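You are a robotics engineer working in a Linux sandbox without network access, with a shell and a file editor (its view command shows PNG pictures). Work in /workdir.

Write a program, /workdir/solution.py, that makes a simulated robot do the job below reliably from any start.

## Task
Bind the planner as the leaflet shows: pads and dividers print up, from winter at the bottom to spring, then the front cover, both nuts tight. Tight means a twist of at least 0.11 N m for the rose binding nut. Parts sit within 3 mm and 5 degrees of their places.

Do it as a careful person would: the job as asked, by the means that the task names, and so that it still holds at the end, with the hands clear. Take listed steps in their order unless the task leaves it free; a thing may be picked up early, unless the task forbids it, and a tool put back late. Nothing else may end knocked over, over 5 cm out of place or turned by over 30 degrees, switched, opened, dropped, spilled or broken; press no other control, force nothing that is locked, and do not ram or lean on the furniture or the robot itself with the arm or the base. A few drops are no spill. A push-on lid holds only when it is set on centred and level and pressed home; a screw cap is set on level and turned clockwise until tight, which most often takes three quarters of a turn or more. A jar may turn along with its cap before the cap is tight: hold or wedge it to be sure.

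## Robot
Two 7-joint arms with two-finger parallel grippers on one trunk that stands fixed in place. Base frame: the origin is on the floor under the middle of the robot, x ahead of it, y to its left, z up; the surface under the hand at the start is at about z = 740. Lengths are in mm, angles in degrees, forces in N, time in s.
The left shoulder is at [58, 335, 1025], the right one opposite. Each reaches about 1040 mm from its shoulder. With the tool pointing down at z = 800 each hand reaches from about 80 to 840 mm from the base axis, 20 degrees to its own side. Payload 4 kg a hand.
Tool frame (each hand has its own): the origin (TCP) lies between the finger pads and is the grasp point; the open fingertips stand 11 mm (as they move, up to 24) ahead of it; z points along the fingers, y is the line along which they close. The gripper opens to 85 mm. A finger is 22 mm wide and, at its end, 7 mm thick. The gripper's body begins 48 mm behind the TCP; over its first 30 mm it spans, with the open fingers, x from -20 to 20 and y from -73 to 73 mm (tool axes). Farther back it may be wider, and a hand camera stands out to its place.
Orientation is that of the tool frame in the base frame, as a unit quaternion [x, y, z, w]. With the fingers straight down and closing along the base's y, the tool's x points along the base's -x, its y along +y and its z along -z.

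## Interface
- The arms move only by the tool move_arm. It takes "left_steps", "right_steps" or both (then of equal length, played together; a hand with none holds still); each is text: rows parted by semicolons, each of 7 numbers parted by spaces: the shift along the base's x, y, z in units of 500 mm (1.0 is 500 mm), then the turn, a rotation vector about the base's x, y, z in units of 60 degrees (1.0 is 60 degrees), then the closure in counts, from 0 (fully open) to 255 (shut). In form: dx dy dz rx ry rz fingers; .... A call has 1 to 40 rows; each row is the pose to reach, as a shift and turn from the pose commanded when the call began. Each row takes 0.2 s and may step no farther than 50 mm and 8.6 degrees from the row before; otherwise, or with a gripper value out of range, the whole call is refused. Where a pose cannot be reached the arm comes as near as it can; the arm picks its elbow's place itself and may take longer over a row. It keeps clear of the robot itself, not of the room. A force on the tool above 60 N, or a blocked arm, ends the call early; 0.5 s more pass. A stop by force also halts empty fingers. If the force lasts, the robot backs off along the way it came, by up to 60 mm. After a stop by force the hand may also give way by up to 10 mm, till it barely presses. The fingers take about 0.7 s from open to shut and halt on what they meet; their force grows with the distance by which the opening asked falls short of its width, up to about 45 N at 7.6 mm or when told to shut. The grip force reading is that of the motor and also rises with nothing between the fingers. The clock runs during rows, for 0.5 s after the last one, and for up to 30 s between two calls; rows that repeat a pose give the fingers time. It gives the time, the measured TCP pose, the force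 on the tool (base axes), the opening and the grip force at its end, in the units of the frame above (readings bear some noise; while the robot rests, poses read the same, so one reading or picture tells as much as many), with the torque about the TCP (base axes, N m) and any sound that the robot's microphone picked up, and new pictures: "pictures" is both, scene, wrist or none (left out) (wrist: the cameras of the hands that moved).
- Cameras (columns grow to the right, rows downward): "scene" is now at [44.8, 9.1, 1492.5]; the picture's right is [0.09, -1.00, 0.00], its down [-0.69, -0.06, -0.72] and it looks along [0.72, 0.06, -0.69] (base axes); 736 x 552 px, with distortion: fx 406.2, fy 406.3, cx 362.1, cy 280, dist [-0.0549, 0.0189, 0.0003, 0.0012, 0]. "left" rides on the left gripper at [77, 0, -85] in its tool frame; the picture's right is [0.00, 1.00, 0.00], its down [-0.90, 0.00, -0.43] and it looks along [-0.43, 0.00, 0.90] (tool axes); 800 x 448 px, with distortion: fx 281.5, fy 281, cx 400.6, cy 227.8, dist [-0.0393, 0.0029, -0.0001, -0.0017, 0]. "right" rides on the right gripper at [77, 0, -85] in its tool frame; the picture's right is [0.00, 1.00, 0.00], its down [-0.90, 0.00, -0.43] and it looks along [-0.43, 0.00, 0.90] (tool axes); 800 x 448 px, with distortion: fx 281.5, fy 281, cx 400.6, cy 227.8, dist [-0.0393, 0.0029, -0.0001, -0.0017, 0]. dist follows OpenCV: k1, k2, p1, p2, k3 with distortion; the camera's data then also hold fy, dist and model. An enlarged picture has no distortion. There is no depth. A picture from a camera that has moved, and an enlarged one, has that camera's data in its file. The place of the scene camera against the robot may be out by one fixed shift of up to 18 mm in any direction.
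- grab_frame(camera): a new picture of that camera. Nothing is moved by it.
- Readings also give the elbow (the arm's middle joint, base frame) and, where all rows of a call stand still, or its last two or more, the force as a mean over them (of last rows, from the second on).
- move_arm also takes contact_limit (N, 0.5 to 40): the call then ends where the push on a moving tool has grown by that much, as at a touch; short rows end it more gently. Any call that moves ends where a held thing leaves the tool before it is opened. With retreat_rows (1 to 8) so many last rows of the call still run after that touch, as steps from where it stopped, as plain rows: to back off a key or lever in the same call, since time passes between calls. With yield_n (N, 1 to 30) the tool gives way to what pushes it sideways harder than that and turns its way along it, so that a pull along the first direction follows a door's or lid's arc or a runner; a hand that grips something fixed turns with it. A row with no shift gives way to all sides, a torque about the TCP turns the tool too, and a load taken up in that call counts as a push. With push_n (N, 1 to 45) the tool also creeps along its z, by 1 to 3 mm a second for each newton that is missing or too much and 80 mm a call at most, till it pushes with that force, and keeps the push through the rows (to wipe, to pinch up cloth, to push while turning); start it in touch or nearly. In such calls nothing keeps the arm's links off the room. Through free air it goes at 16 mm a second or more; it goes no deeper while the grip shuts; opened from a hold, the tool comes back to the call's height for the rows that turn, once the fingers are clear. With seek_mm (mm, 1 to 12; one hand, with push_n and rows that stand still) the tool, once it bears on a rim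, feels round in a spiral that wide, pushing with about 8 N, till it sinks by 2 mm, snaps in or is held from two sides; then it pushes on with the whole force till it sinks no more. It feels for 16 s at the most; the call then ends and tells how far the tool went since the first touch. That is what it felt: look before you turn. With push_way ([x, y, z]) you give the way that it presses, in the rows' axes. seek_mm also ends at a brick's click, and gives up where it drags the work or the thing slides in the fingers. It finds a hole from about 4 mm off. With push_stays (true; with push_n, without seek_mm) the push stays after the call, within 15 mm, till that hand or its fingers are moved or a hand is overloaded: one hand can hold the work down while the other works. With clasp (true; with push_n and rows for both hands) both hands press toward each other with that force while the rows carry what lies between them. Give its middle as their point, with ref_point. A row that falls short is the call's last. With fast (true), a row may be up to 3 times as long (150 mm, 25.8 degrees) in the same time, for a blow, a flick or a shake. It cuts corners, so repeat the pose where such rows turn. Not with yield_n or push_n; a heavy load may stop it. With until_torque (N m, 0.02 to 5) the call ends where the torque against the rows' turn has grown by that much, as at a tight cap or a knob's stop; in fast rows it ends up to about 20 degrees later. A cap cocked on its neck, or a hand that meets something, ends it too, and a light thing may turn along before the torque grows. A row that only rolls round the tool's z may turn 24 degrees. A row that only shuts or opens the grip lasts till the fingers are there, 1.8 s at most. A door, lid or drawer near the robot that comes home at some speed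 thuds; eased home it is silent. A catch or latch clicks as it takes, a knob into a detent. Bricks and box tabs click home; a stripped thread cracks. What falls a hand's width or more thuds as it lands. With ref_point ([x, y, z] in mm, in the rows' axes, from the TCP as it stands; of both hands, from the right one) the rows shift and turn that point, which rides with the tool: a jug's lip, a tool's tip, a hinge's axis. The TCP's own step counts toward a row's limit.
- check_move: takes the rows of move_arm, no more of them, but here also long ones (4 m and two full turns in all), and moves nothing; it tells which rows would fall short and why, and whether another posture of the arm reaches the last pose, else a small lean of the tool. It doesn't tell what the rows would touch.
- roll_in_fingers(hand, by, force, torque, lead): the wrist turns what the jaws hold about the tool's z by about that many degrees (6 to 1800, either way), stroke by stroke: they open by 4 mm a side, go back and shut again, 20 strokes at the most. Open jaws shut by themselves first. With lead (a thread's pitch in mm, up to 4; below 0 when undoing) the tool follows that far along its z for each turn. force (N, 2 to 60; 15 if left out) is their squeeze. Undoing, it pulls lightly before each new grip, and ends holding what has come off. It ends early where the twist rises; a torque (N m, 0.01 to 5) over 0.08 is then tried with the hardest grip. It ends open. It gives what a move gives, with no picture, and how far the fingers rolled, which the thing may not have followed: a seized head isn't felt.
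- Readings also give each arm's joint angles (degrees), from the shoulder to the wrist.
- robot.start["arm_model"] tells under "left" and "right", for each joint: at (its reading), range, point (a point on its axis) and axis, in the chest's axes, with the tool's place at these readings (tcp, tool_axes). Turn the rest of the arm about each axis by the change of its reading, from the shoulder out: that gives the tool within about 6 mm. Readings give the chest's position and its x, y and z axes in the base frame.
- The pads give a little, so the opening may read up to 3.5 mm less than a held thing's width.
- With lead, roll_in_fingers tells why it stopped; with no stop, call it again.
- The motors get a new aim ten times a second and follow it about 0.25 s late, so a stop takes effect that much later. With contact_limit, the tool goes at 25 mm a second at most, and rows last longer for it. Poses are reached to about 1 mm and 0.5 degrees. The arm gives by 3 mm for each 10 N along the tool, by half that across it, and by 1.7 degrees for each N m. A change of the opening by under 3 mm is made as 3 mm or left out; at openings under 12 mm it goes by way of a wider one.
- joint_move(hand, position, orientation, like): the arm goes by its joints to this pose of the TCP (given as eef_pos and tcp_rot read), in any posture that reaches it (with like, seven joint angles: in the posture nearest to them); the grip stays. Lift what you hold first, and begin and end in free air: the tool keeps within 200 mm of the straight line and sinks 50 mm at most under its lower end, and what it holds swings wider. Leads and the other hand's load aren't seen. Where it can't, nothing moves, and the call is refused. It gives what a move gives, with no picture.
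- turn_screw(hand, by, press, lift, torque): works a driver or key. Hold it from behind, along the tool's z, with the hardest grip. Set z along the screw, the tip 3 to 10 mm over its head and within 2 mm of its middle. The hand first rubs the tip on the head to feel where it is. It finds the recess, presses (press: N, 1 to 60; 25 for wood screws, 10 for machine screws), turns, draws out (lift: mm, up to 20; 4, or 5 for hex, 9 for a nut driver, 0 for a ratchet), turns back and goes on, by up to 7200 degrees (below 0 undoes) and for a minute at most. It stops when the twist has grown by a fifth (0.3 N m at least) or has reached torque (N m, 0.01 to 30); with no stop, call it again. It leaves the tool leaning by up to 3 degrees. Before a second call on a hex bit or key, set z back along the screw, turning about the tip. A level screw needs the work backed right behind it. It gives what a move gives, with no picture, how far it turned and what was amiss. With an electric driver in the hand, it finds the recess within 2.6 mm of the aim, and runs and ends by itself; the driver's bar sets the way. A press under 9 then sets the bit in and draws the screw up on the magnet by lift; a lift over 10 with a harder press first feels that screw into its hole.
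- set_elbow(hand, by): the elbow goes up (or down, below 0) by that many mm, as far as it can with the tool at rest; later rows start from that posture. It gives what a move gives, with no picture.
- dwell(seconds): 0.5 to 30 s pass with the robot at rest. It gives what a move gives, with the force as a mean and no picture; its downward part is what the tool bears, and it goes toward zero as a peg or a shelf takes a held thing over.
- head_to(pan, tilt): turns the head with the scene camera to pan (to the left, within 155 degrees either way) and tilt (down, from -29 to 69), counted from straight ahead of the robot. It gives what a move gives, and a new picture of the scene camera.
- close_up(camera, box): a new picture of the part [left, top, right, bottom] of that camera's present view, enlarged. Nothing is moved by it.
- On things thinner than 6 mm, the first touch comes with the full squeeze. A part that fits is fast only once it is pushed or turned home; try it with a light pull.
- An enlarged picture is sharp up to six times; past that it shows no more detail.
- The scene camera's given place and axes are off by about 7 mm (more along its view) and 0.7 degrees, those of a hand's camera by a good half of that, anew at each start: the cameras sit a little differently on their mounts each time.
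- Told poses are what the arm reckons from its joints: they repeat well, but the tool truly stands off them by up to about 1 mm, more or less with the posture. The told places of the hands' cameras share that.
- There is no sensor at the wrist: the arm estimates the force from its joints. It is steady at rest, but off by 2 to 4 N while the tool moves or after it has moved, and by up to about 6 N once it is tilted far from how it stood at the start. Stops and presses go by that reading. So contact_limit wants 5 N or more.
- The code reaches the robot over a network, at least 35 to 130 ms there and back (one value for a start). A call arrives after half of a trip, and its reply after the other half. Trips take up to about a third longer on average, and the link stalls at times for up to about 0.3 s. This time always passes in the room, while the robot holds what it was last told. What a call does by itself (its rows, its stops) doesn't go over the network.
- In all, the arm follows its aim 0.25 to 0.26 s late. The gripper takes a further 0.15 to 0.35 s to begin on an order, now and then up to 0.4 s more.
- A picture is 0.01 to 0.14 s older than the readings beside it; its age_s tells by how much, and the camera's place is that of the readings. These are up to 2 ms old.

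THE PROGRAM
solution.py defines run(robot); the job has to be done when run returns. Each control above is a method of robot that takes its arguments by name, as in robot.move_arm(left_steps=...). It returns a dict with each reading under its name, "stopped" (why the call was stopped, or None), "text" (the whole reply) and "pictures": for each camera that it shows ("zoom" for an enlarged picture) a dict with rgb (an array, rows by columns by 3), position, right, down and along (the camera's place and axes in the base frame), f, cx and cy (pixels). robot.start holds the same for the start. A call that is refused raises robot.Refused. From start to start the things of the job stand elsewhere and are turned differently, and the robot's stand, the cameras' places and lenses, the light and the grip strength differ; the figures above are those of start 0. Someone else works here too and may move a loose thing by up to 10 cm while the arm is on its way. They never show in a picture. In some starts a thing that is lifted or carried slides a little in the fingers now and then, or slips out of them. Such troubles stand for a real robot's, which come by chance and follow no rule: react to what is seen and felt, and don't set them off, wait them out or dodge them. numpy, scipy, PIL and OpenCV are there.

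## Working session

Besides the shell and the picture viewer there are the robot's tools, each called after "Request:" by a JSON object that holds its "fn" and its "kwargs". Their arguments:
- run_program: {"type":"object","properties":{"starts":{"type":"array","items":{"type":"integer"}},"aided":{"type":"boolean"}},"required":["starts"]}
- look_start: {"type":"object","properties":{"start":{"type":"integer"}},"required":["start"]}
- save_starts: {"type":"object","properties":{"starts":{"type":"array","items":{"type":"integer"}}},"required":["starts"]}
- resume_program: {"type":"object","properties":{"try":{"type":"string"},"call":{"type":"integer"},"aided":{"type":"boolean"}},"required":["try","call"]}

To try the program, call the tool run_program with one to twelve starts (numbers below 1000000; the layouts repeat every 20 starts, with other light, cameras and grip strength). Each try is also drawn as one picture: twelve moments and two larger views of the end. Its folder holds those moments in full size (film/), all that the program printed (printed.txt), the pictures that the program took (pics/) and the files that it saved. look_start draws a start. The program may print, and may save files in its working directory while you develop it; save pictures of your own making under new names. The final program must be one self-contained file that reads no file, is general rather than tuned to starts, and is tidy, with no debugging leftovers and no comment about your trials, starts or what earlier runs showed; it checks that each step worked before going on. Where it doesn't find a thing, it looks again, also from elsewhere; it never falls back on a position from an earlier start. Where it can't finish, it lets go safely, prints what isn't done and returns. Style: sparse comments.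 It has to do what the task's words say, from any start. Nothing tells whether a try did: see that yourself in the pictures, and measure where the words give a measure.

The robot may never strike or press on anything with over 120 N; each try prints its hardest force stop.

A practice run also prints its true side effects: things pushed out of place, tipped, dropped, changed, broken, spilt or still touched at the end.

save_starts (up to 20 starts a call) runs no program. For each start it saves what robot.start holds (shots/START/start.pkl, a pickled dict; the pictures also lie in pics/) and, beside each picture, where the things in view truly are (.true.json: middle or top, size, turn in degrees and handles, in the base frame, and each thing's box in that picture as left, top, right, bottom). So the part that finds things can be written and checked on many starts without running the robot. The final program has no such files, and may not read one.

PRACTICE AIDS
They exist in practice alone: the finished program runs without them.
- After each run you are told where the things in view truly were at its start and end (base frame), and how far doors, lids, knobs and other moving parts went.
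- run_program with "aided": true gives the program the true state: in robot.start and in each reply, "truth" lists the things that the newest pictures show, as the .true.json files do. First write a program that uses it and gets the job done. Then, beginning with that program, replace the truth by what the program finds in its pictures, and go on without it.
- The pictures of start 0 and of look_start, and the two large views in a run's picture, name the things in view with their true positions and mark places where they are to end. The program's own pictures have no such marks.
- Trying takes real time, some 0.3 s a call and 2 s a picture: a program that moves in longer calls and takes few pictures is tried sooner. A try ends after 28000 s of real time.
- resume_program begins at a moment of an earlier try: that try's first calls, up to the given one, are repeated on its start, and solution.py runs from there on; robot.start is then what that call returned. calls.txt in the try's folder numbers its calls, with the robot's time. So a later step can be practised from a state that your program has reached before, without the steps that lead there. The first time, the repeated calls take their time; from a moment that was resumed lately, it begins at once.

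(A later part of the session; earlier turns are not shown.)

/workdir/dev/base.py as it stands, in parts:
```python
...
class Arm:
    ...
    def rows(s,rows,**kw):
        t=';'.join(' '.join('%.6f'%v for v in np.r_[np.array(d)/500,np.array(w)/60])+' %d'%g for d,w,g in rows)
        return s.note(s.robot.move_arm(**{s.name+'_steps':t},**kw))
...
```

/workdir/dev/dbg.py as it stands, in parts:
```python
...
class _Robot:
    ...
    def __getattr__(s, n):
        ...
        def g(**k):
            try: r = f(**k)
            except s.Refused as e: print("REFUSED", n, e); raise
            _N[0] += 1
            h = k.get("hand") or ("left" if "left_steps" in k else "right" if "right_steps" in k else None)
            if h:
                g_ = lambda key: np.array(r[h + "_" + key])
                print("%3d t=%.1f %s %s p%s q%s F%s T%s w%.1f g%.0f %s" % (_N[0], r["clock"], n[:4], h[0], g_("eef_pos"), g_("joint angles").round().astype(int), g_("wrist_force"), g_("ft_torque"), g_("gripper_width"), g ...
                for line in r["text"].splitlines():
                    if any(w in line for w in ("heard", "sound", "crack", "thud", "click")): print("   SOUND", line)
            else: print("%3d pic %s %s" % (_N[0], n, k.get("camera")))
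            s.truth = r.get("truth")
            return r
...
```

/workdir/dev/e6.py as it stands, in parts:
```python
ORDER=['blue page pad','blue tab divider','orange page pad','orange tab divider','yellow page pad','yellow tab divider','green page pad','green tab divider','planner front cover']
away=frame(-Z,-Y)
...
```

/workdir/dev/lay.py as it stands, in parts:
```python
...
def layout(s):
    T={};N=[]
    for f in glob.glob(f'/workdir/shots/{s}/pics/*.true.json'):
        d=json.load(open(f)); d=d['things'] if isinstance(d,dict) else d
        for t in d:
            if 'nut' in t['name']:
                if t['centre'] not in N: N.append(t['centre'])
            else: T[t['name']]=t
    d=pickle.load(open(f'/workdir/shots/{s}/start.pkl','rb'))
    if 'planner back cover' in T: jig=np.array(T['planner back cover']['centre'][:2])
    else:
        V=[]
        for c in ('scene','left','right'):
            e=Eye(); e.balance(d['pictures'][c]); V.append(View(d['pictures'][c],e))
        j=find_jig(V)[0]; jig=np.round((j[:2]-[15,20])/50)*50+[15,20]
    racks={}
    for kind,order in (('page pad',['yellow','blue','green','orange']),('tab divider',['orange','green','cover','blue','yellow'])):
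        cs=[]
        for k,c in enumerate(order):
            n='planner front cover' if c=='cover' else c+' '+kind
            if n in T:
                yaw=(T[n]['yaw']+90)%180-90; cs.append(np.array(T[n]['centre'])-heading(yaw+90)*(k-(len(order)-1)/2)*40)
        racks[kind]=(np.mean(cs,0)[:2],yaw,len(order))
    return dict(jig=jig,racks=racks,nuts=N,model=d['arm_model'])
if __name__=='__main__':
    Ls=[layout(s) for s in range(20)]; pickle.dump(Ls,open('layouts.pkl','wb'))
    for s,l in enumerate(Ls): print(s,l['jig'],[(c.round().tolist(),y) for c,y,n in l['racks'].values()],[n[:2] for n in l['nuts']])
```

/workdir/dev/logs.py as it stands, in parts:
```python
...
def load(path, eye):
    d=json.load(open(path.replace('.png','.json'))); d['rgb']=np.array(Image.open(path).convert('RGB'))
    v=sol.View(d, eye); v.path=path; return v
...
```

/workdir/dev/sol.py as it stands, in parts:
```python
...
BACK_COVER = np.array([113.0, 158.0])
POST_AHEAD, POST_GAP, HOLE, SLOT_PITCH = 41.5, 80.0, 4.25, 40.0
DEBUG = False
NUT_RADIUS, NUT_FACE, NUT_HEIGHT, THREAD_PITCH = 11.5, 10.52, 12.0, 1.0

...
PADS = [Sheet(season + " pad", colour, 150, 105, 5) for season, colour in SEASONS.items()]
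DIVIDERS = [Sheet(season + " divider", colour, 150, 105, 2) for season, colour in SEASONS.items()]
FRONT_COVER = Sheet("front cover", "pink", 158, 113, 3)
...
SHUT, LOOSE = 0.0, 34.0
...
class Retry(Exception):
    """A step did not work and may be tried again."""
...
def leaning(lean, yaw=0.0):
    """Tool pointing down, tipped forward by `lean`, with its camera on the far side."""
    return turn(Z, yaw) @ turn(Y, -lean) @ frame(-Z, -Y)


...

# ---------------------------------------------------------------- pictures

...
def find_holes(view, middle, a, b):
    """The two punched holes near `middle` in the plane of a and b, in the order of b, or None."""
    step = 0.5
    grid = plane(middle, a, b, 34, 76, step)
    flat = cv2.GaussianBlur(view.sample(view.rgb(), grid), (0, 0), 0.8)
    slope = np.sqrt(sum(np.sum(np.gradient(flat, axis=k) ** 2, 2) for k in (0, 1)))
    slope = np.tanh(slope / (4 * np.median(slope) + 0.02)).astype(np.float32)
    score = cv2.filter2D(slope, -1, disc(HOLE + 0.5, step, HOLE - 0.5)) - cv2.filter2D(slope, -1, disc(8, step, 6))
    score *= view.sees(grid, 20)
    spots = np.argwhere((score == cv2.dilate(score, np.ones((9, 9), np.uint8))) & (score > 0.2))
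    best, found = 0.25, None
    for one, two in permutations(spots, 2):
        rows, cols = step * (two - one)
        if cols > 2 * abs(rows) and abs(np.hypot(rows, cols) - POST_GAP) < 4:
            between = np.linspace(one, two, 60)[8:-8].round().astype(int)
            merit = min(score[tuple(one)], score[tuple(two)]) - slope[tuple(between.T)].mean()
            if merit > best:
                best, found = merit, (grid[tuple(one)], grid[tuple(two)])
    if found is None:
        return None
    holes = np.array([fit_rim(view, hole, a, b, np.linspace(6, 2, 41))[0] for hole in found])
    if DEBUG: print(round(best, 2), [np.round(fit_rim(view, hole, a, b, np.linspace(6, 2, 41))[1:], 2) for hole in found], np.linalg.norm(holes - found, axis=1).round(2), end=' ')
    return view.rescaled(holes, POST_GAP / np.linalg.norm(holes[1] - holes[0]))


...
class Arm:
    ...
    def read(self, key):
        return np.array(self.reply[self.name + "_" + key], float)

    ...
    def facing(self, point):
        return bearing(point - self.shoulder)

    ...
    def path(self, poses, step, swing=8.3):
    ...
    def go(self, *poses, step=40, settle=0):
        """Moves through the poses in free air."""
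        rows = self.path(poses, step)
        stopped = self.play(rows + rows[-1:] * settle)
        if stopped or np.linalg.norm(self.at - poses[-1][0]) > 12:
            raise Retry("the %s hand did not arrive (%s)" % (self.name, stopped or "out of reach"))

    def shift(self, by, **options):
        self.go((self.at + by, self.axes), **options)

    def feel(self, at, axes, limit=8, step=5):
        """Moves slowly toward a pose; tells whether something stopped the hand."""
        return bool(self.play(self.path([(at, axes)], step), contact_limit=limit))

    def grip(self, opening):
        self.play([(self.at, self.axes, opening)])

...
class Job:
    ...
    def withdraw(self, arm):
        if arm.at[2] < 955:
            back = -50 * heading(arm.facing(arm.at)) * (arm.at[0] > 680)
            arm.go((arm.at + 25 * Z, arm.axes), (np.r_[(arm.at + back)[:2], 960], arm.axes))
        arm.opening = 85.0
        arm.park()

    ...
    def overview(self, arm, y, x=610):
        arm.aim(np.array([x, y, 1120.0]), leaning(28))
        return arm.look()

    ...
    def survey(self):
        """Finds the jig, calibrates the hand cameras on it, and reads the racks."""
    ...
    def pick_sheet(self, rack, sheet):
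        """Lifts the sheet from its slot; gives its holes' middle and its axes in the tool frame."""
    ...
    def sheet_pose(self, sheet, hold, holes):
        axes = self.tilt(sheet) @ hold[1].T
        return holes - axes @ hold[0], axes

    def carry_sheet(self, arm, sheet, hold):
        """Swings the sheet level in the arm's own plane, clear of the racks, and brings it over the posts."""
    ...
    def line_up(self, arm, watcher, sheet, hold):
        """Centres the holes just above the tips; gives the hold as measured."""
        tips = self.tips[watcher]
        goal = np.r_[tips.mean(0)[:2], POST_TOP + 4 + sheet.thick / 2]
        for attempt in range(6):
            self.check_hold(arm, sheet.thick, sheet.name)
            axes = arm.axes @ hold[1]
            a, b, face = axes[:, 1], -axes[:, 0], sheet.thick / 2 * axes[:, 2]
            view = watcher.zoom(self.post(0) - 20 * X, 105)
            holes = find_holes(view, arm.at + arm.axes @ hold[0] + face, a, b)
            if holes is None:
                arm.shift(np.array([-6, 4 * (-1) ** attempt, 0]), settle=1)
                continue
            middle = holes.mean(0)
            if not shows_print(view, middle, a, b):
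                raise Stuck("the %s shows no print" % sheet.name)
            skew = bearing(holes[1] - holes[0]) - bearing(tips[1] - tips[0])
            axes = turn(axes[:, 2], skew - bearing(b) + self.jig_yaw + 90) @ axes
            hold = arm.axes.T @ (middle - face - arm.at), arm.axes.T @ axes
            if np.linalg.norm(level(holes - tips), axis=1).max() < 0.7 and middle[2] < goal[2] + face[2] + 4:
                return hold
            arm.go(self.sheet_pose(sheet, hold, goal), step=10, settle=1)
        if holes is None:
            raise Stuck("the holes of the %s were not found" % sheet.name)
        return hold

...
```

```bash
cd /workdir/dev && python3 - <<'E'
s=open('sol.py').read()
i=s.index('    if DEBUG: print(round(best'); j=s.index('\n',i)
s=s[:i]+s[j+1:]
s=s.replace("\nDEBUG = False","").replace("41.5, 80.0, 4.25, 40.0","41.5, 80.0, 3.9, 40.0").replace("best, found = 0.25, None\n    for one, two","best, found = 0.35, None\n    for one, two")
s=s.replace("axis=1).max() < 0.7 and middle[2]","axis=1).max() < 0.7 + 0.15 * attempt and middle[2]")
open('sol.py','w').write(s)
import pickle,numpy as np
np.set_printoptions(precision=0,suppress=True,linewidth=200)
L=pickle.load(open('layouts.pkl','rb'))
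for k,v in (L.items() if isinstance(L,dict) else enumerate(L)):
    print(k,{a:(np.round(b,0).tolist() if not isinstance(b,dict) else '') for a,b in v.items() if a!='arm_model'})
m=L[0]['arm_model']['left']
print([ (j['range']) for j in (m['joints'] if 'joints' in m else m)] if not isinstance(m,dict) or 'joints' in m else m.keys())
E
grep -n "check_move" *.py | head; head -c 1500 ../runs/012_start1/calls.txt | head -5
```

```text
0 {'jig': [765.0, 70.0], 'racks': '', 'nuts': [[586.0, 88.0, 746.0], [653.0, -94.0, 746.0]], 'model': ''}
1 {'jig': [765.0, 20.0], 'racks': '', 'nuts': [[615.0, 42.0, 746.0], [642.0, -12.0, 746.0]], 'model': ''}
2 {'jig': [765.0, 20.0], 'racks': '', 'nuts': [[595.0, 23.0, 746.0], [600.0, -112.0, 746.0]], 'model': ''}
3 {'jig': [815.0, -30.0], 'racks': '', 'nuts': [[720.0, 42.0, 746.0], [682.0, -13.0, 746.0]], 'model': ''}
4 {'jig': [765.0, 20.0], 'racks': '', 'nuts': [[561.0, 70.0, 746.0], [567.0, -71.0, 746.0]], 'model': ''}
5 {'jig': [765.0, 20.0], 'racks': '', 'nuts': [[566.0, 74.0, 746.0], [588.0, 6.0, 746.0]], 'model': ''}
6 {'jig': [815.0, -30.0], 'racks': '', 'nuts': [[705.0, 102.0, 746.0], [613.0, -51.0, 746.0]], 'model': ''}
7 {'jig': [815.0, -30.0], 'racks': '', 'nuts': [[641.0, 66.0, 746.0], [733.0, -157.0, 746.0]], 'model': ''}
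8 {'jig': [765.0, -30.0], 'racks': '', 'nuts': [[579.0, 71.0, 746.0], [669.0, -6.0, 746.0]], 'model': ''}
9 {'jig': [765.0, 70.0], 'racks': '', 'nuts': [[622.0, 117.0, 746.0], [617.0, 13.0, 746.0]], 'model': ''}
10 {'jig': [815.0, 20.0], 'racks': '', 'nuts': [[696.0, 19.0, 746.0], [688.0, -107.0, 746.0]], 'model': ''}
11 {'jig': [815.0, -30.0], 'racks': '', 'nuts': [[699.0, 66.0, 746.0], [675.0, -93.0, 746.0]], 'model': ''}
12 {'jig': [765.0, 20.0], 'racks': '', 'nuts': [[600.0, 141.0, 746.0], [619.0, -149.0, 746.0]], 'model': ''}
13 {'jig': [765.0, -30.0], 'racks': '', 'nuts': [[660.0, -43.0, 746.0], [619.0, 30.0, 746.0]], 'model': ''}
14 {'jig': [765.0, 70.0], 'racks': '', 'nuts': [[640.0, 144.0, 746.0], [614.0, 71.0, 746.0]], 'model': ''}
15 {'jig': [765.0, 20.0], 'racks': '', 'nuts': [[642.0, 91.0, 746.0], [584.0, 41.0, 746.0]], 'model': ''}
16 {'jig': [765.0, -80.0], 'racks': '', 'nuts': [[658.0, -64.0, 746.0], [622.0, -19.0, 746.0]], 'model': ''}
17 {'jig': [765.0, 20.0], 'racks': '', 'nuts': [[671.0, 70.0, 746.0], [598.0, -9.0, 746.0]], 'model': ''}
18 {'jig': [765.0, 20.0], 'racks': '', 'nuts': [[622.0, 83.0, 746.0], [598.0, -10.0, 746.0]], 'model': ''}
19 {'jig': [815.0, 70.0], 'racks': '', 'nuts': [[733.0, 142.0, 746.0], [622.0, 10.0, 746.0]], 'model': ''}
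1 8.4 s joint_move
2 16.5 s joint_move
3 18.3 s move_arm
4 18.4 s grab_frame
5 20.2 s move_armTraceback (most recent call last):
  File "<stdin>", line 12, in <module>
KeyError: 'arm_model'
```

```bash
cd /workdir/dev && python3 - <<'E'
import pickle,numpy as np
L=pickle.load(open('layouts.pkl','rb'))
L=L if isinstance(L,dict) else dict(enumerate(L))
print({k:{a:np.round(b).tolist() for a,b in v['racks'].items()} for k,v in L.items()})
m=L[0]['model']['left']; print(type(m), m.keys() if isinstance(m,dict) else '')
print([j['range'] for j in m['joints']])
E
cat kin.py | head -50; cat p1.py | head -40
```

```text
import numpy as np, pickle
from scipy.spatial.transform import Rotation as Rot
class Kin:
    def __init__(s,m,chest=np.array([0,0,1025.])):
        s.at=np.array(m['at']); s.ax=np.array(m['axis']); s.ax/=np.linalg.norm(s.ax,axis=1)[:,None]
        s.pt=np.array(m['point'])+chest; s.rng=np.array(m['range']); s.tcp=np.array(m['tcp'])+chest
        s.R0=Rot.from_matrix(np.array(m['tool_axes']).T).as_matrix()
    def fk(s,q):
        R=np.eye(3); t=np.zeros(3); A=[];P=[]
        for a,p,d in zip(s.ax,s.pt,np.radians(q-s.at)):
            A.append(R@a); P.append(R@p+t)
            Q=Rot.from_rotvec(a*d).as_matrix()
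            t=R@(p-Q@p)+t; R=R@Q
        return R@s.tcp+t,R@s.R0,np.array(A),np.array(P)
    def ik(s,p,R,q0,it=100):
        q=np.array(q0,float)
        for i in range(it):
            x,Q,A,P=s.fk(q)
            e=np.r_[(p-x)/300,Rot.from_matrix(R@Q.T).as_rotvec()]
            if np.abs(e).max()<1e-4: break
            J=np.vstack([np.cross(A,x-P).T/300,A.T])
            d=J.T@np.linalg.solve(J@J.T+1e-3*np.eye(6),e)
            d*=min(1,0.3/np.abs(d).max())
            q=np.clip(q+np.degrees(d),s.rng[:,0],s.rng[:,1])
        return q,np.abs(e).max()
def frame(z,y):
    z=np.array(z,float);z/=np.linalg.norm(z);y=np.array(y,float);y-=z*(y@z);y/=np.linalg.norm(y)
    return np.c_[np.cross(y,z),y,z]
if __name__=='__main__':
    np.set_printoptions(precision=0,suppress=True,linewidth=200)
    d=pickle.load(open('../shots/0/start.pkl','rb'))
    rng=np.random.default_rng(0)
    for h,sg in (('right',-1),('left',1)):
        k=Kin(d['arm_model'][h])
        for nm,p,R in [('place camout',[715,20,815],frame([1,0,-.14],[0,0,sg])),('place camin',[715,20,815],frame([1,0,-.14],[0,0,-sg])),
                       ('grasp away',[700,sg*250,850],frame([0,0,-1],[0,-1,0])),('post vertical',[806,sg*60,825],frame([0,0,-1],[0,-1,0]))]:
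            print(h,nm)
            S=[]
            for i in range(40):
                q,e=k.ik(np.array(p,float),R,np.clip(k.at+rng.normal(0,60,7),k.rng[:,0],k.rng[:,1]))
                if e<1e-3 and q[1]>0 : S.append((q,k.fk(q)[3][3]))
            S.sort(key=lambda a:a[1][1])
            for q,el in S[::max(1,len(S)//7)]: print('   ',q,el)
import pickle,numpy as np
from kin import Kin,frame
from vis3 import *
np.set_printoptions(precision=0,suppress=True,linewidth=200)
Ls=pickle.load(open('layouts.pkl','rb'))
away=frame(-Z,-Y)
def lean(t,az=0): return turn(Z,az)@turn(Y,-t)@away
def ik(k,p,R,q0,j3=0):
    q=np.array(q0,float); q[2]=j3
    for i in range(100):
        x,Q,A,P=k.fk(q); e=np.r_[(p-x)/300,Rotation.from_matrix(R@Q.T).as_rotvec()]
        if np.abs(e).max()<1e-4: break
        J=np.vstack([np.cross(A,x-P).T/300,A.T]); J[:,2]=0
        d=J.T@np.linalg.solve(J@J.T+1e-3*np.eye(6),e); d*=min(1,.3/np.abs(d).max())
        q=np.clip(q+np.degrees(d),k.rng[:,0],k.rng[:,1])
    return q,np.abs(e).max()
if __name__=='__main__':
  for s,l in enumerate(Ls):
    for (kind,(c,yaw,n)),h,sg in zip(l['racks'].items(),('right','left'),(-1,1)):
        k=Kin(l['model'][h]); out=[]
        for i in range(n):
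            top=np.r_[c,853]+heading(yaw+90)*(i-(n-1)/2)*40
            for ln in range(0,25):
                Rg=lean(ln,yaw); pg=top-3*Rg[:,2]
                if np.linalg.norm(pg+48*Z-309.5*Rg[:,2]-[58,335*sg,1025])<712: break
            S=frame(heading(yaw+90)*-sg,-Z); hR=Rg.T@S; hp=Rg.T@(top-94*Z-pg)
            corners=np.array([Rg.T@(top-105*Z+heading(yaw)*v-pg) for v in (-79,79)])
            p1=pg+[0,0,140]-heading(yaw)*80
            q1,e1=ik(k,p1,Rg,[0,45,0,70,0,70,0])
            Rp=turn(Y,9)@frame(Z,X)@hR.T; ph=np.r_[l['jig']+[41.5,0],828]-Rp@hp
            p2=ph+[-40,0,90]
            q2,e2=ik(k,p2,Rp,[40,60,0,100,-40,-80,-60]); q3,e3=ik(k,ph-30*Z,Rp,q2)
            low=9999;ey=999;far=0
            for u in np.linspace(0,1,21):
                x,Q,A,P=k.fk(q1+(q2-q1)*u); w=x+corners@Q.T; low=min(low,w[:,2].min()); ey=min(ey,P[3][1]); far=max(far,w[:,0].max())
            out.append((ln,low,ey,far,max(e1,e2,e3)*1e3))
        o=np.array(out); print(s,h,'lean',o[:,0].max(),'low',o[:,1].min().round(),'elbow',o[:,2].min().round(),'far',o[:,3].max().round(),'err',o[:,4].max().round(),q1,q2,q3)Traceback (most recent call last):
  File "<stdin>", line 4, in <module>
    return _wrapfunc(a, 'round', decimals=decimals, out=out)
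    return _wrapit(obj, method, *args, **kwds)
    conv = _array_converter(obj)
ValueError: setting an array element with a sequence. The requested array has an inhomogeneous shape after 1 dimensions. The detected shape was (3,) + inhomogeneous part.
```

```bash
cd /workdir/dev && python3 - <<'E'
import pickle,numpy as np
L=pickle.load(open('layouts.pkl','rb'))
for k,v in enumerate(L): print(k,v['jig'],[(np.round(c).tolist(),round(y)) for c,y,n in v['racks'].values()])
print(L[0]['model']['left']['range'])
E
cat > e9.py <<'E'


import pickle
def stray_views(job):
    out = []
    for arm in job.arms:
        out += [job.overview(arm, job.jig[1] + arm.side * o, x) for x, o in ((570, 0), (690, 150), (590, 320))]
        job.withdraw(arm)
    return out
def truth_of(robot, name):
    for t in robot.truth or []:
        if name in str(t.get("name")): return t
def drop(job, sheet, row):
    print("## drop", sheet.name, row)
    rack = next(r for r in job.racks if sheet in r.slots); arm = rack.arm
    hold = job.pick_sheet(rack, sheet)
    play = arm.play
    def cut(rows, *a, **k):
        print("rows", len(rows))
        return play(rows[:row] + [(p, r, 30) for p, r, _ in rows[row:row + 3]])
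    arm.play = cut
    try: job.carry_sheet(arm, sheet, hold)
    except Retry as e: print(e)
    arm.play = play
    job.to_do.remove(sheet.name)
    job.withdraw(arm)
def report(job, robot):
    for arm in job.arms:
        for x, o in ((570, 0), (690, 150), (590, 320)):
            job.overview(arm, job.jig[1] + arm.side * o, x)
            print("TRUTH", [(t["name"], t.get("middle"), t.get("turn")) for t in robot.truth if any(w in t["name"] for w in ("pad", "divider", "front", "nut", "rack"))])
        job.withdraw(arm)
def run(robot):
    robot = _Robot(robot)
    job = Job(robot)
    job.survey()
    left, right = job.arms
    r = robot._r.check_move(left_steps="0 0 0.1 0 0 0 0; 0.9 0 0 0 0 0 0")
    print({k: v for k, v in r.items() if k not in ("pictures", "truth")})
    r = robot._r.check_move(left_steps="0 0 0.1 0 0 0 0; 0.1 0 0 0 0 0 0")
    print({k: v for k, v in r.items() if k not in ("pictures", "truth")})
    sheet = DIVIDERS[0]
    rack = job.racks[0]; arm = left
    hold = job.pick_sheet(rack, sheet)
    job.carry_sheet(arm, sheet, hold)
    at, axes = job.sheet_pose(sheet, hold, np.r_[665, job.jig[1], 830])
    arm.go((at, axes)); arm.go((at - 70 * Z, axes), step=15)
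    arm.grip(14); arm.shift(-45 * arm.axes[:, 2], step=10)
    job.withdraw(arm)
    print("## drop flat")
    report(job, robot)
    for push, way in ((6, np.array([0, 30., 0])), (15, np.array([-30, -30., 0]))):
        job.overview(arm, job.jig[1], 600)
        t = truth_of(robot, "blue tab"); print(t)
        c = np.array(t["middle"], float); c[2] = 742
        axes = leaning(0, arm.facing(c))
        arm.opening = SHUT
        arm.go((c + 120 * Z, axes), (c + 40 * Z, axes))
        arm.feel(c + 15 * Z, axes, limit=5)
        arm.play(arm.path([(arm.at + way, axes)], 3), push_n=push, push_way=[0, 0, -1])
        print(arm.reply["text"][:400])
        arm.shift(100 * Z)
    job.overview(arm, job.jig[1], 600)
    print(truth_of(robot, "blue tab"))
    job.withdraw(arm)
    drop(job, PADS[0], 2); report(job, robot)
    drop(job, DIVIDERS[1], 2); report(job, robot)
    drop(job, PADS[2], 9); report(job, robot)
E
cd .. && cat dev/sol.py dev/dbg.py dev/e9.py > solution.py && python3 -c "import solution" && python3 - <<'E'
import json,glob
f=sorted(glob.glob('/workdir/shots/12/pics/*.true.json'))[0]
d=json.load(open(f)); print(str(d)[:600])
E
```

```text
0 [765.  70.] [([722.0, -242.0], -6), ([709.0, 373.0], 21)]
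1 [765.  20.] [([700.0, -230.0], 35), ([644.0, 267.0], -17)]
2 [765.  20.] [([710.0, -236.0], -5), ([762.0, 310.0], -7)]
3 [815. -30.] [([732.0, -257.0], -24), ([680.0, 232.0], 6)]
4 [765.  20.] [([752.0, -215.0], -1), ([669.0, 261.0], 11)]
5 [765.  20.] [([677.0, -208.0], 36), ([732.0, 270.0], 0)]
6 [815. -30.] [([722.0, -331.0], -24), ([727.0, 259.0], 1)]
7 [815. -30.] [([738.0, -331.0], 7), ([678.0, 207.0], 0)]
8 [765. -30.] [([686.0, -236.0], 31), ([748.0, 254.0], 16)]
9 [765.  70.] [([691.0, -182.0], 1), ([696.0, 379.0], -27)]
10 [815.  20.] [([677.0, -251.0], -6), ([742.0, 283.0], 17)]
11 [815. -30.] [([699.0, -287.0], 0), ([707.0, 241.0], 28)]
12 [765.  20.] [([758.0, -261.0], -3), ([705.0, 295.0], 23)]
13 [765. -30.] [([719.0, -260.0], 29), ([735.0, 289.0], -25)]
14 [765.  70.] [([717.0, -182.0], -34), ([672.0, 358.0], -11)]
15 [765.  20.] [([680.0, -274.0], -21), ([713.0, 324.0], 23)]
16 [765. -80.] [([753.0, -348.0], -27), ([712.0, 217.0], -27)]
17 [765.  20.] [([711.0, -250.0], -21), ([752.0, 347.0], -2)]
18 [765.  20.] [([720.0, -228.0], 25), ([696.0, 290.0], 24)]
19 [815.  70.] [([722.0, -167.0], 13), ([736.0, 373.0], -12)]
[[-175.0, 175.0], [-126.0, 126.0], [-175.0, 175.0], [2.0, 145.0], [-175.0, 175.0], [-117.0, 117.0], [-175.0, 175.0]]
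{'time_s': 0.0, 'things': [{'name': 'blue page pad', 'centre': [757.0, -281.0, 800.0], 'size': [150.0, 105.0, 5.0], 'yaw': -3.0, 'tilt': 90, 'foot_top_z': [748.0, 853.0]}, {'name': 'blue tab divider', 'centre': [689.0, 331.0, 807.0], 'size': [150.0, 119.0, 2.0], 'yaw': -157.0, 'tilt': 90, 'foot_top_z': [748.0, 867.0], 'box': [174, 259, 229, 343]}, {'name': 'orange page pad', 'centre': [761.0, -201.0, 800.0], 'size': [150.0, 105.0, 5.0], 'yaw': -3.0, 'tilt': 90, 'foot_top_z': [748.0, 853.0], 'box': [-20, 303, 11, 369]}, {'name': 'orange tab divider', 'centre': [737.0, 221.0, 807.0], 'size': [15
```

```bash
cd /workdir && sed -i 's/t.get("middle"), t.get("turn"))/t["centre"], t["yaw"], t["tilt"], t["foot_top_z"])/; s/t\["middle"\]/t["centre"]/' dev/e9.py && python3 - <<'E'
d=open('/workdir/dev/dbg.py').read()
d=d.replace('s.truth = r.get("truth")','s.truth = r.get("truth") or getattr(s, "__dict__").get("truth")\n            if isinstance(s.truth, dict): s.truth = s.truth["things"]')
open('/workdir/dev/dbg.py','w').write(d)
E
cat dev/sol.py dev/dbg.py dev/e9.py > solution.py && python3 -c "import solution" && grep -n "truth" dev/e7.py | head -3
```

```text
11:    jig=np.array(find(r['truth'],'planner back cover')[0]['centre']); post=np.array([jig[0]+41.3,jig[1]-40,817.])
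12:    nut=np.array(min([t['centre'] for t in find(r['truth'],'rose binding nut')],key=lambda c:c[1])); nut[2]=740
24:        n2=np.array(min([t['centre'] for t in find(r['truth'],'rose binding nut')],key=lambda c:np.linalg.norm(c-nut))); n2[2]=740
```

Request:
{"fn": "run_program", "kwargs": {"starts": [12], "aided": true}}

```text
start 12: the program crashed; ended at 138 s after 75 calls; force stops 0; side effects: none; picture: runs/013_start12/film.png
truly, at the start (base frame, mm): blue page pad middle [757.0, -281.0, 800.0], turned -3.0 degrees; blue tab divider middle [689.0, 331.0, 807.0], turned -157.0 degrees; orange page pad middle [761.0, -201.0, 800.0], turned -3.0 degrees; orange tab divider middle [737.0, 221.0, 807.0], turned -157.0 degrees; yellow page pad middle [755.0, -321.0, 800.0], turned -3.0 degrees; yellow tab divider middle [674.0, 368.0, 807.0], turned -157.0 degrees; green page pad middle [759.0, -241.0, 800.0], turned -3.0 degrees; green tab divider middle [721.0, 258.0, 807.0], turned -157.0 degrees; planner front cover middle [705.0, 295.0, 804.0], turned -157.0 degrees; rose binding nut middle [600.0, 141.0, 746.0], turned -86.0 degrees; rose binding nut middle [619.0, -149.0, 746.0], turned 23.0 degrees; teal earbud case middle [605.0, 610.0, 752.0], turned -20.0 degrees; pink travel mouse middle [620.0, 695.0, 755.0], turned -4.0 degrees; orange battery case middle [700.0, 620.0, 750.0], turned -10.0 degrees; pad rack middle [758.0, -261.0, 771.0], turned -93.0 degrees; grey action camera middle [732.0, 704.0, 761.0], turned 5.0 degrees
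truly, at the end (base frame, mm): blue page pad middle [757.0, -281.0, 800.0], turned -3.0 degrees; blue tab divider middle [568.0, 18.0, 741.0], turned -88.0 degrees; orange page pad middle [761.0, -201.0, 800.0], turned -3.0 degrees; orange tab divider middle [737.0, 221.0, 807.0], turned -157.0 degrees; yellow page pad middle [755.0, -321.0, 800.0], turned -3.0 degrees; yellow tab divider middle [674.0, 368.0, 807.0], turned -157.0 degrees; green page pad middle [759.0, -241.0, 800.0], turned -3.0 degrees; green tab divider middle [721.0, 258.0, 807.0], turned -157.0 degrees; planner front cover middle [705.0, 295.0, 804.0], turned -157.0 degrees; rose binding nut middle [600.0, 141.0, 746.0], turned -86.0 degrees; rose binding nut middle [619.0, -149.0, 746.0], turned 23.0 degrees; planner back cover middle [765.0, 20.0, 796.0], turned -90.0 degrees; pad rack middle [758.0, -261.0, 771.0], turned -93.0 degrees; tab rack middle [705.0, 295.0, 771.0], turned -67.0 degrees; planner leaflet middle [1008.0, -18.0, 873.0], turned -86.0 degrees
[596.3, 50.2, 765.5]
left_tcp_rot: [0.966, -0.26, 0.002, 0.001]
left_wrist_force: [1.5, -3.3, 5.2]
left_ft_torque: [0.14, 0.01, -0.09]
left_gripper_width: 0.0
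left_finger_force: 25.1
left_joint angles: [18.9, 57.7, -17.8, 69.4, 18.2, 55.3, -9.0]
left_elbow: [397.0, 221.0, 1251.0]
right_eef_pos: [590.0, -280.4, 1010.1]
right_tcp_rot: [1.0, 0.0, -0.001, 0.002]
right_wrist_
 67 t=127.0 move l p[595.5  52.6 862.5] q[ 18  50 -19  65  16  67  -7] F[-0.2 -1.4 -0.7] T[ 0.14 -0.08 -0.14] w0.0 g20 
 68 t=129.1 move l p[ 572.    19.  1008.8] q[ 38  27  -3  85  25  48 -54] F[ 0.5 -0.2  0.7] T[-0.08  0.06 -0.02] w85.3 g0 
 69 pic grab_frame left
{'name': 'blue tab divider', 'centre': [596.0, 47.0, 741.0], 'size': [150.0, 119.0, 2.0], 'yaw': -87.0, 'tilt': 0, 'foot_top_z': [740.0, 742.0]}
 70 t=131.2 move l p[596.1  47.6 781.7] q[ 20  56 -16  69  16  57 -10] F[-0.3 -0.5  1.5] T[ 0.01 -0.16 -0.11] w0.0 g29 
 71 t=132.8 move l p[595.6  46.7 766. ] q[ 21  58 -15  69  16  55 -10] F[ 0.8 -0.7  1.7] T[0.1  0.14 0.01] w0.0 g25 STOP stopped in row 5 (left hand): the force on the tool changed by as much as was asked; the commanded pose now lies on the row's line, as far along as the tool got
 72 t=136.4 move l p[572.7  19.6 765.5] q[ 24  56 -15  72  16  53 -14] F[ 6.3  4.6 15.2] T[ 0.05  0.3  -0.24] w0.0 g25 
clock: 136.4
left_eef_pos: [572.7, 19.6, 765.5]
left_tcp_rot: [0.97, -0.243, 0.008, -0.002]
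left_wrist_force: [6.3, 4.6, 15.2]
left_ft_torque: [0.05, 0.3, -0.24]
left_gripper_width: 0.0
left_finger_force: 25.1
left_joint angles: [24.0, 56.3, -14.7, 71.8, 15.9, 53.1, -13.6]
left_elbow: [381.0, 192.9, 1258.9]
right_eef_pos: [589.9, -280.3, 1010.2]
right_tcp_rot: [1.0, 0.0, -0.001, 0.002]
right_wrist
 73 t=137.6 move l p[565.1  17.6 854.3] q[ 24  49 -16  68  13  64 -12] F[ 1.5 -1.   0.3] T[ 0.19  0.19 -0.06] w0.0 g28 
Traceback (most recent call last):
  File "solution.py", line 1224, in run
    arm.shift(100 * Z)
    ~~~~~~~~~^^^^^^^^^
  File "solution.py", line 492, in shift
    self.go((self.at + by, self.axes), **options)
    ~~~~~~~^^^^^^^^^^^^^^^^^^^^^^^^^^^^^^^^^^^^^^
  File "solution.py", line 489, in go
    raise Retry("the %s hand did not arrive (%s)" % (self.name, stopped or "out of reach"))
<run_path>.Retry: the left hand did not arrive (out of reach)
```

```bash
cd /workdir && grep -E "^\{'" runs/013_start12/printed.txt | head -2 | cut -c1-900; python3 - <<'E'
s=open('/workdir/dev/sol.py').read()
a='''        rows = self.path(poses, step)
        stopped = self.play(rows + rows[-1:] * settle)
        if stopped or np.linalg.norm(self.at - poses[-1][0]) > 12:
            raise Retry("the %s hand did not arrive (%s)" % (self.name, stopped or "out of reach"))
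'''
b='''        for route in (poses, poses[-1:]):
            rows = self.path(route, step)
            stopped = self.play(rows + rows[-1:] * settle)
            if stopped:
                break
            if np.linalg.norm(self.at - poses[-1][0]) < 5:
                return
        if stopped or np.linalg.norm(self.at - poses[-1][0]) > 12:
            raise Retry("the %s hand did not arrive (%s)" % (self.name, stopped or "out of reach"))
'''
assert a in s
open('/workdir/dev/sol.py','w').write(s.replace(a,b))
e=open('/workdir/dev/e9.py').read()
i=e.index('    left, right = job.arms')
e=e[:i]+'''    rng = np.random.default_rng(int(abs(robot.start["left_eef_pos"][0] * 10 + job.jig[1])))
    k = rng.permutation(4)
    drop(job, PADS[k[0]], int(rng.integers(1, 5))); drop(job, DIVIDERS[k[1]], int(rng.integers(1, 5))); report(job, robot)
    drop(job, PADS[k[2]], int(rng.integers(5, 16))); report(job, robot)
    drop(job, (DIVIDERS + [FRONT_COVER])[k[3] if rng.random() < 0.6 else 4], int(rng.integers(5, 16))); report(job, robot)
'''
open('/workdir/dev/e9.py','w').write(e)
E
cat dev/sol.py dev/dbg.py dev/e9.py > solution.py && python3 -c "import solution"
```

```text
{'stopped': None, 'text': 'left hand would fall short: row 2 (row 2: joint 4 at its end (1 is at the shoulder); short by 328.0 mm and 0.0 degrees; no clear posture reaches the last pose from here)', 'left hand would fall short': 'row 2 (row 2: joint 4 at its end (1 is at the shoulder); short by 328.0 mm and 0.0 degrees; no clear posture reaches the last pose from here)'}
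{'stopped': None, 'text': 'every row is in reach', 'every row is in reach': ''}
```

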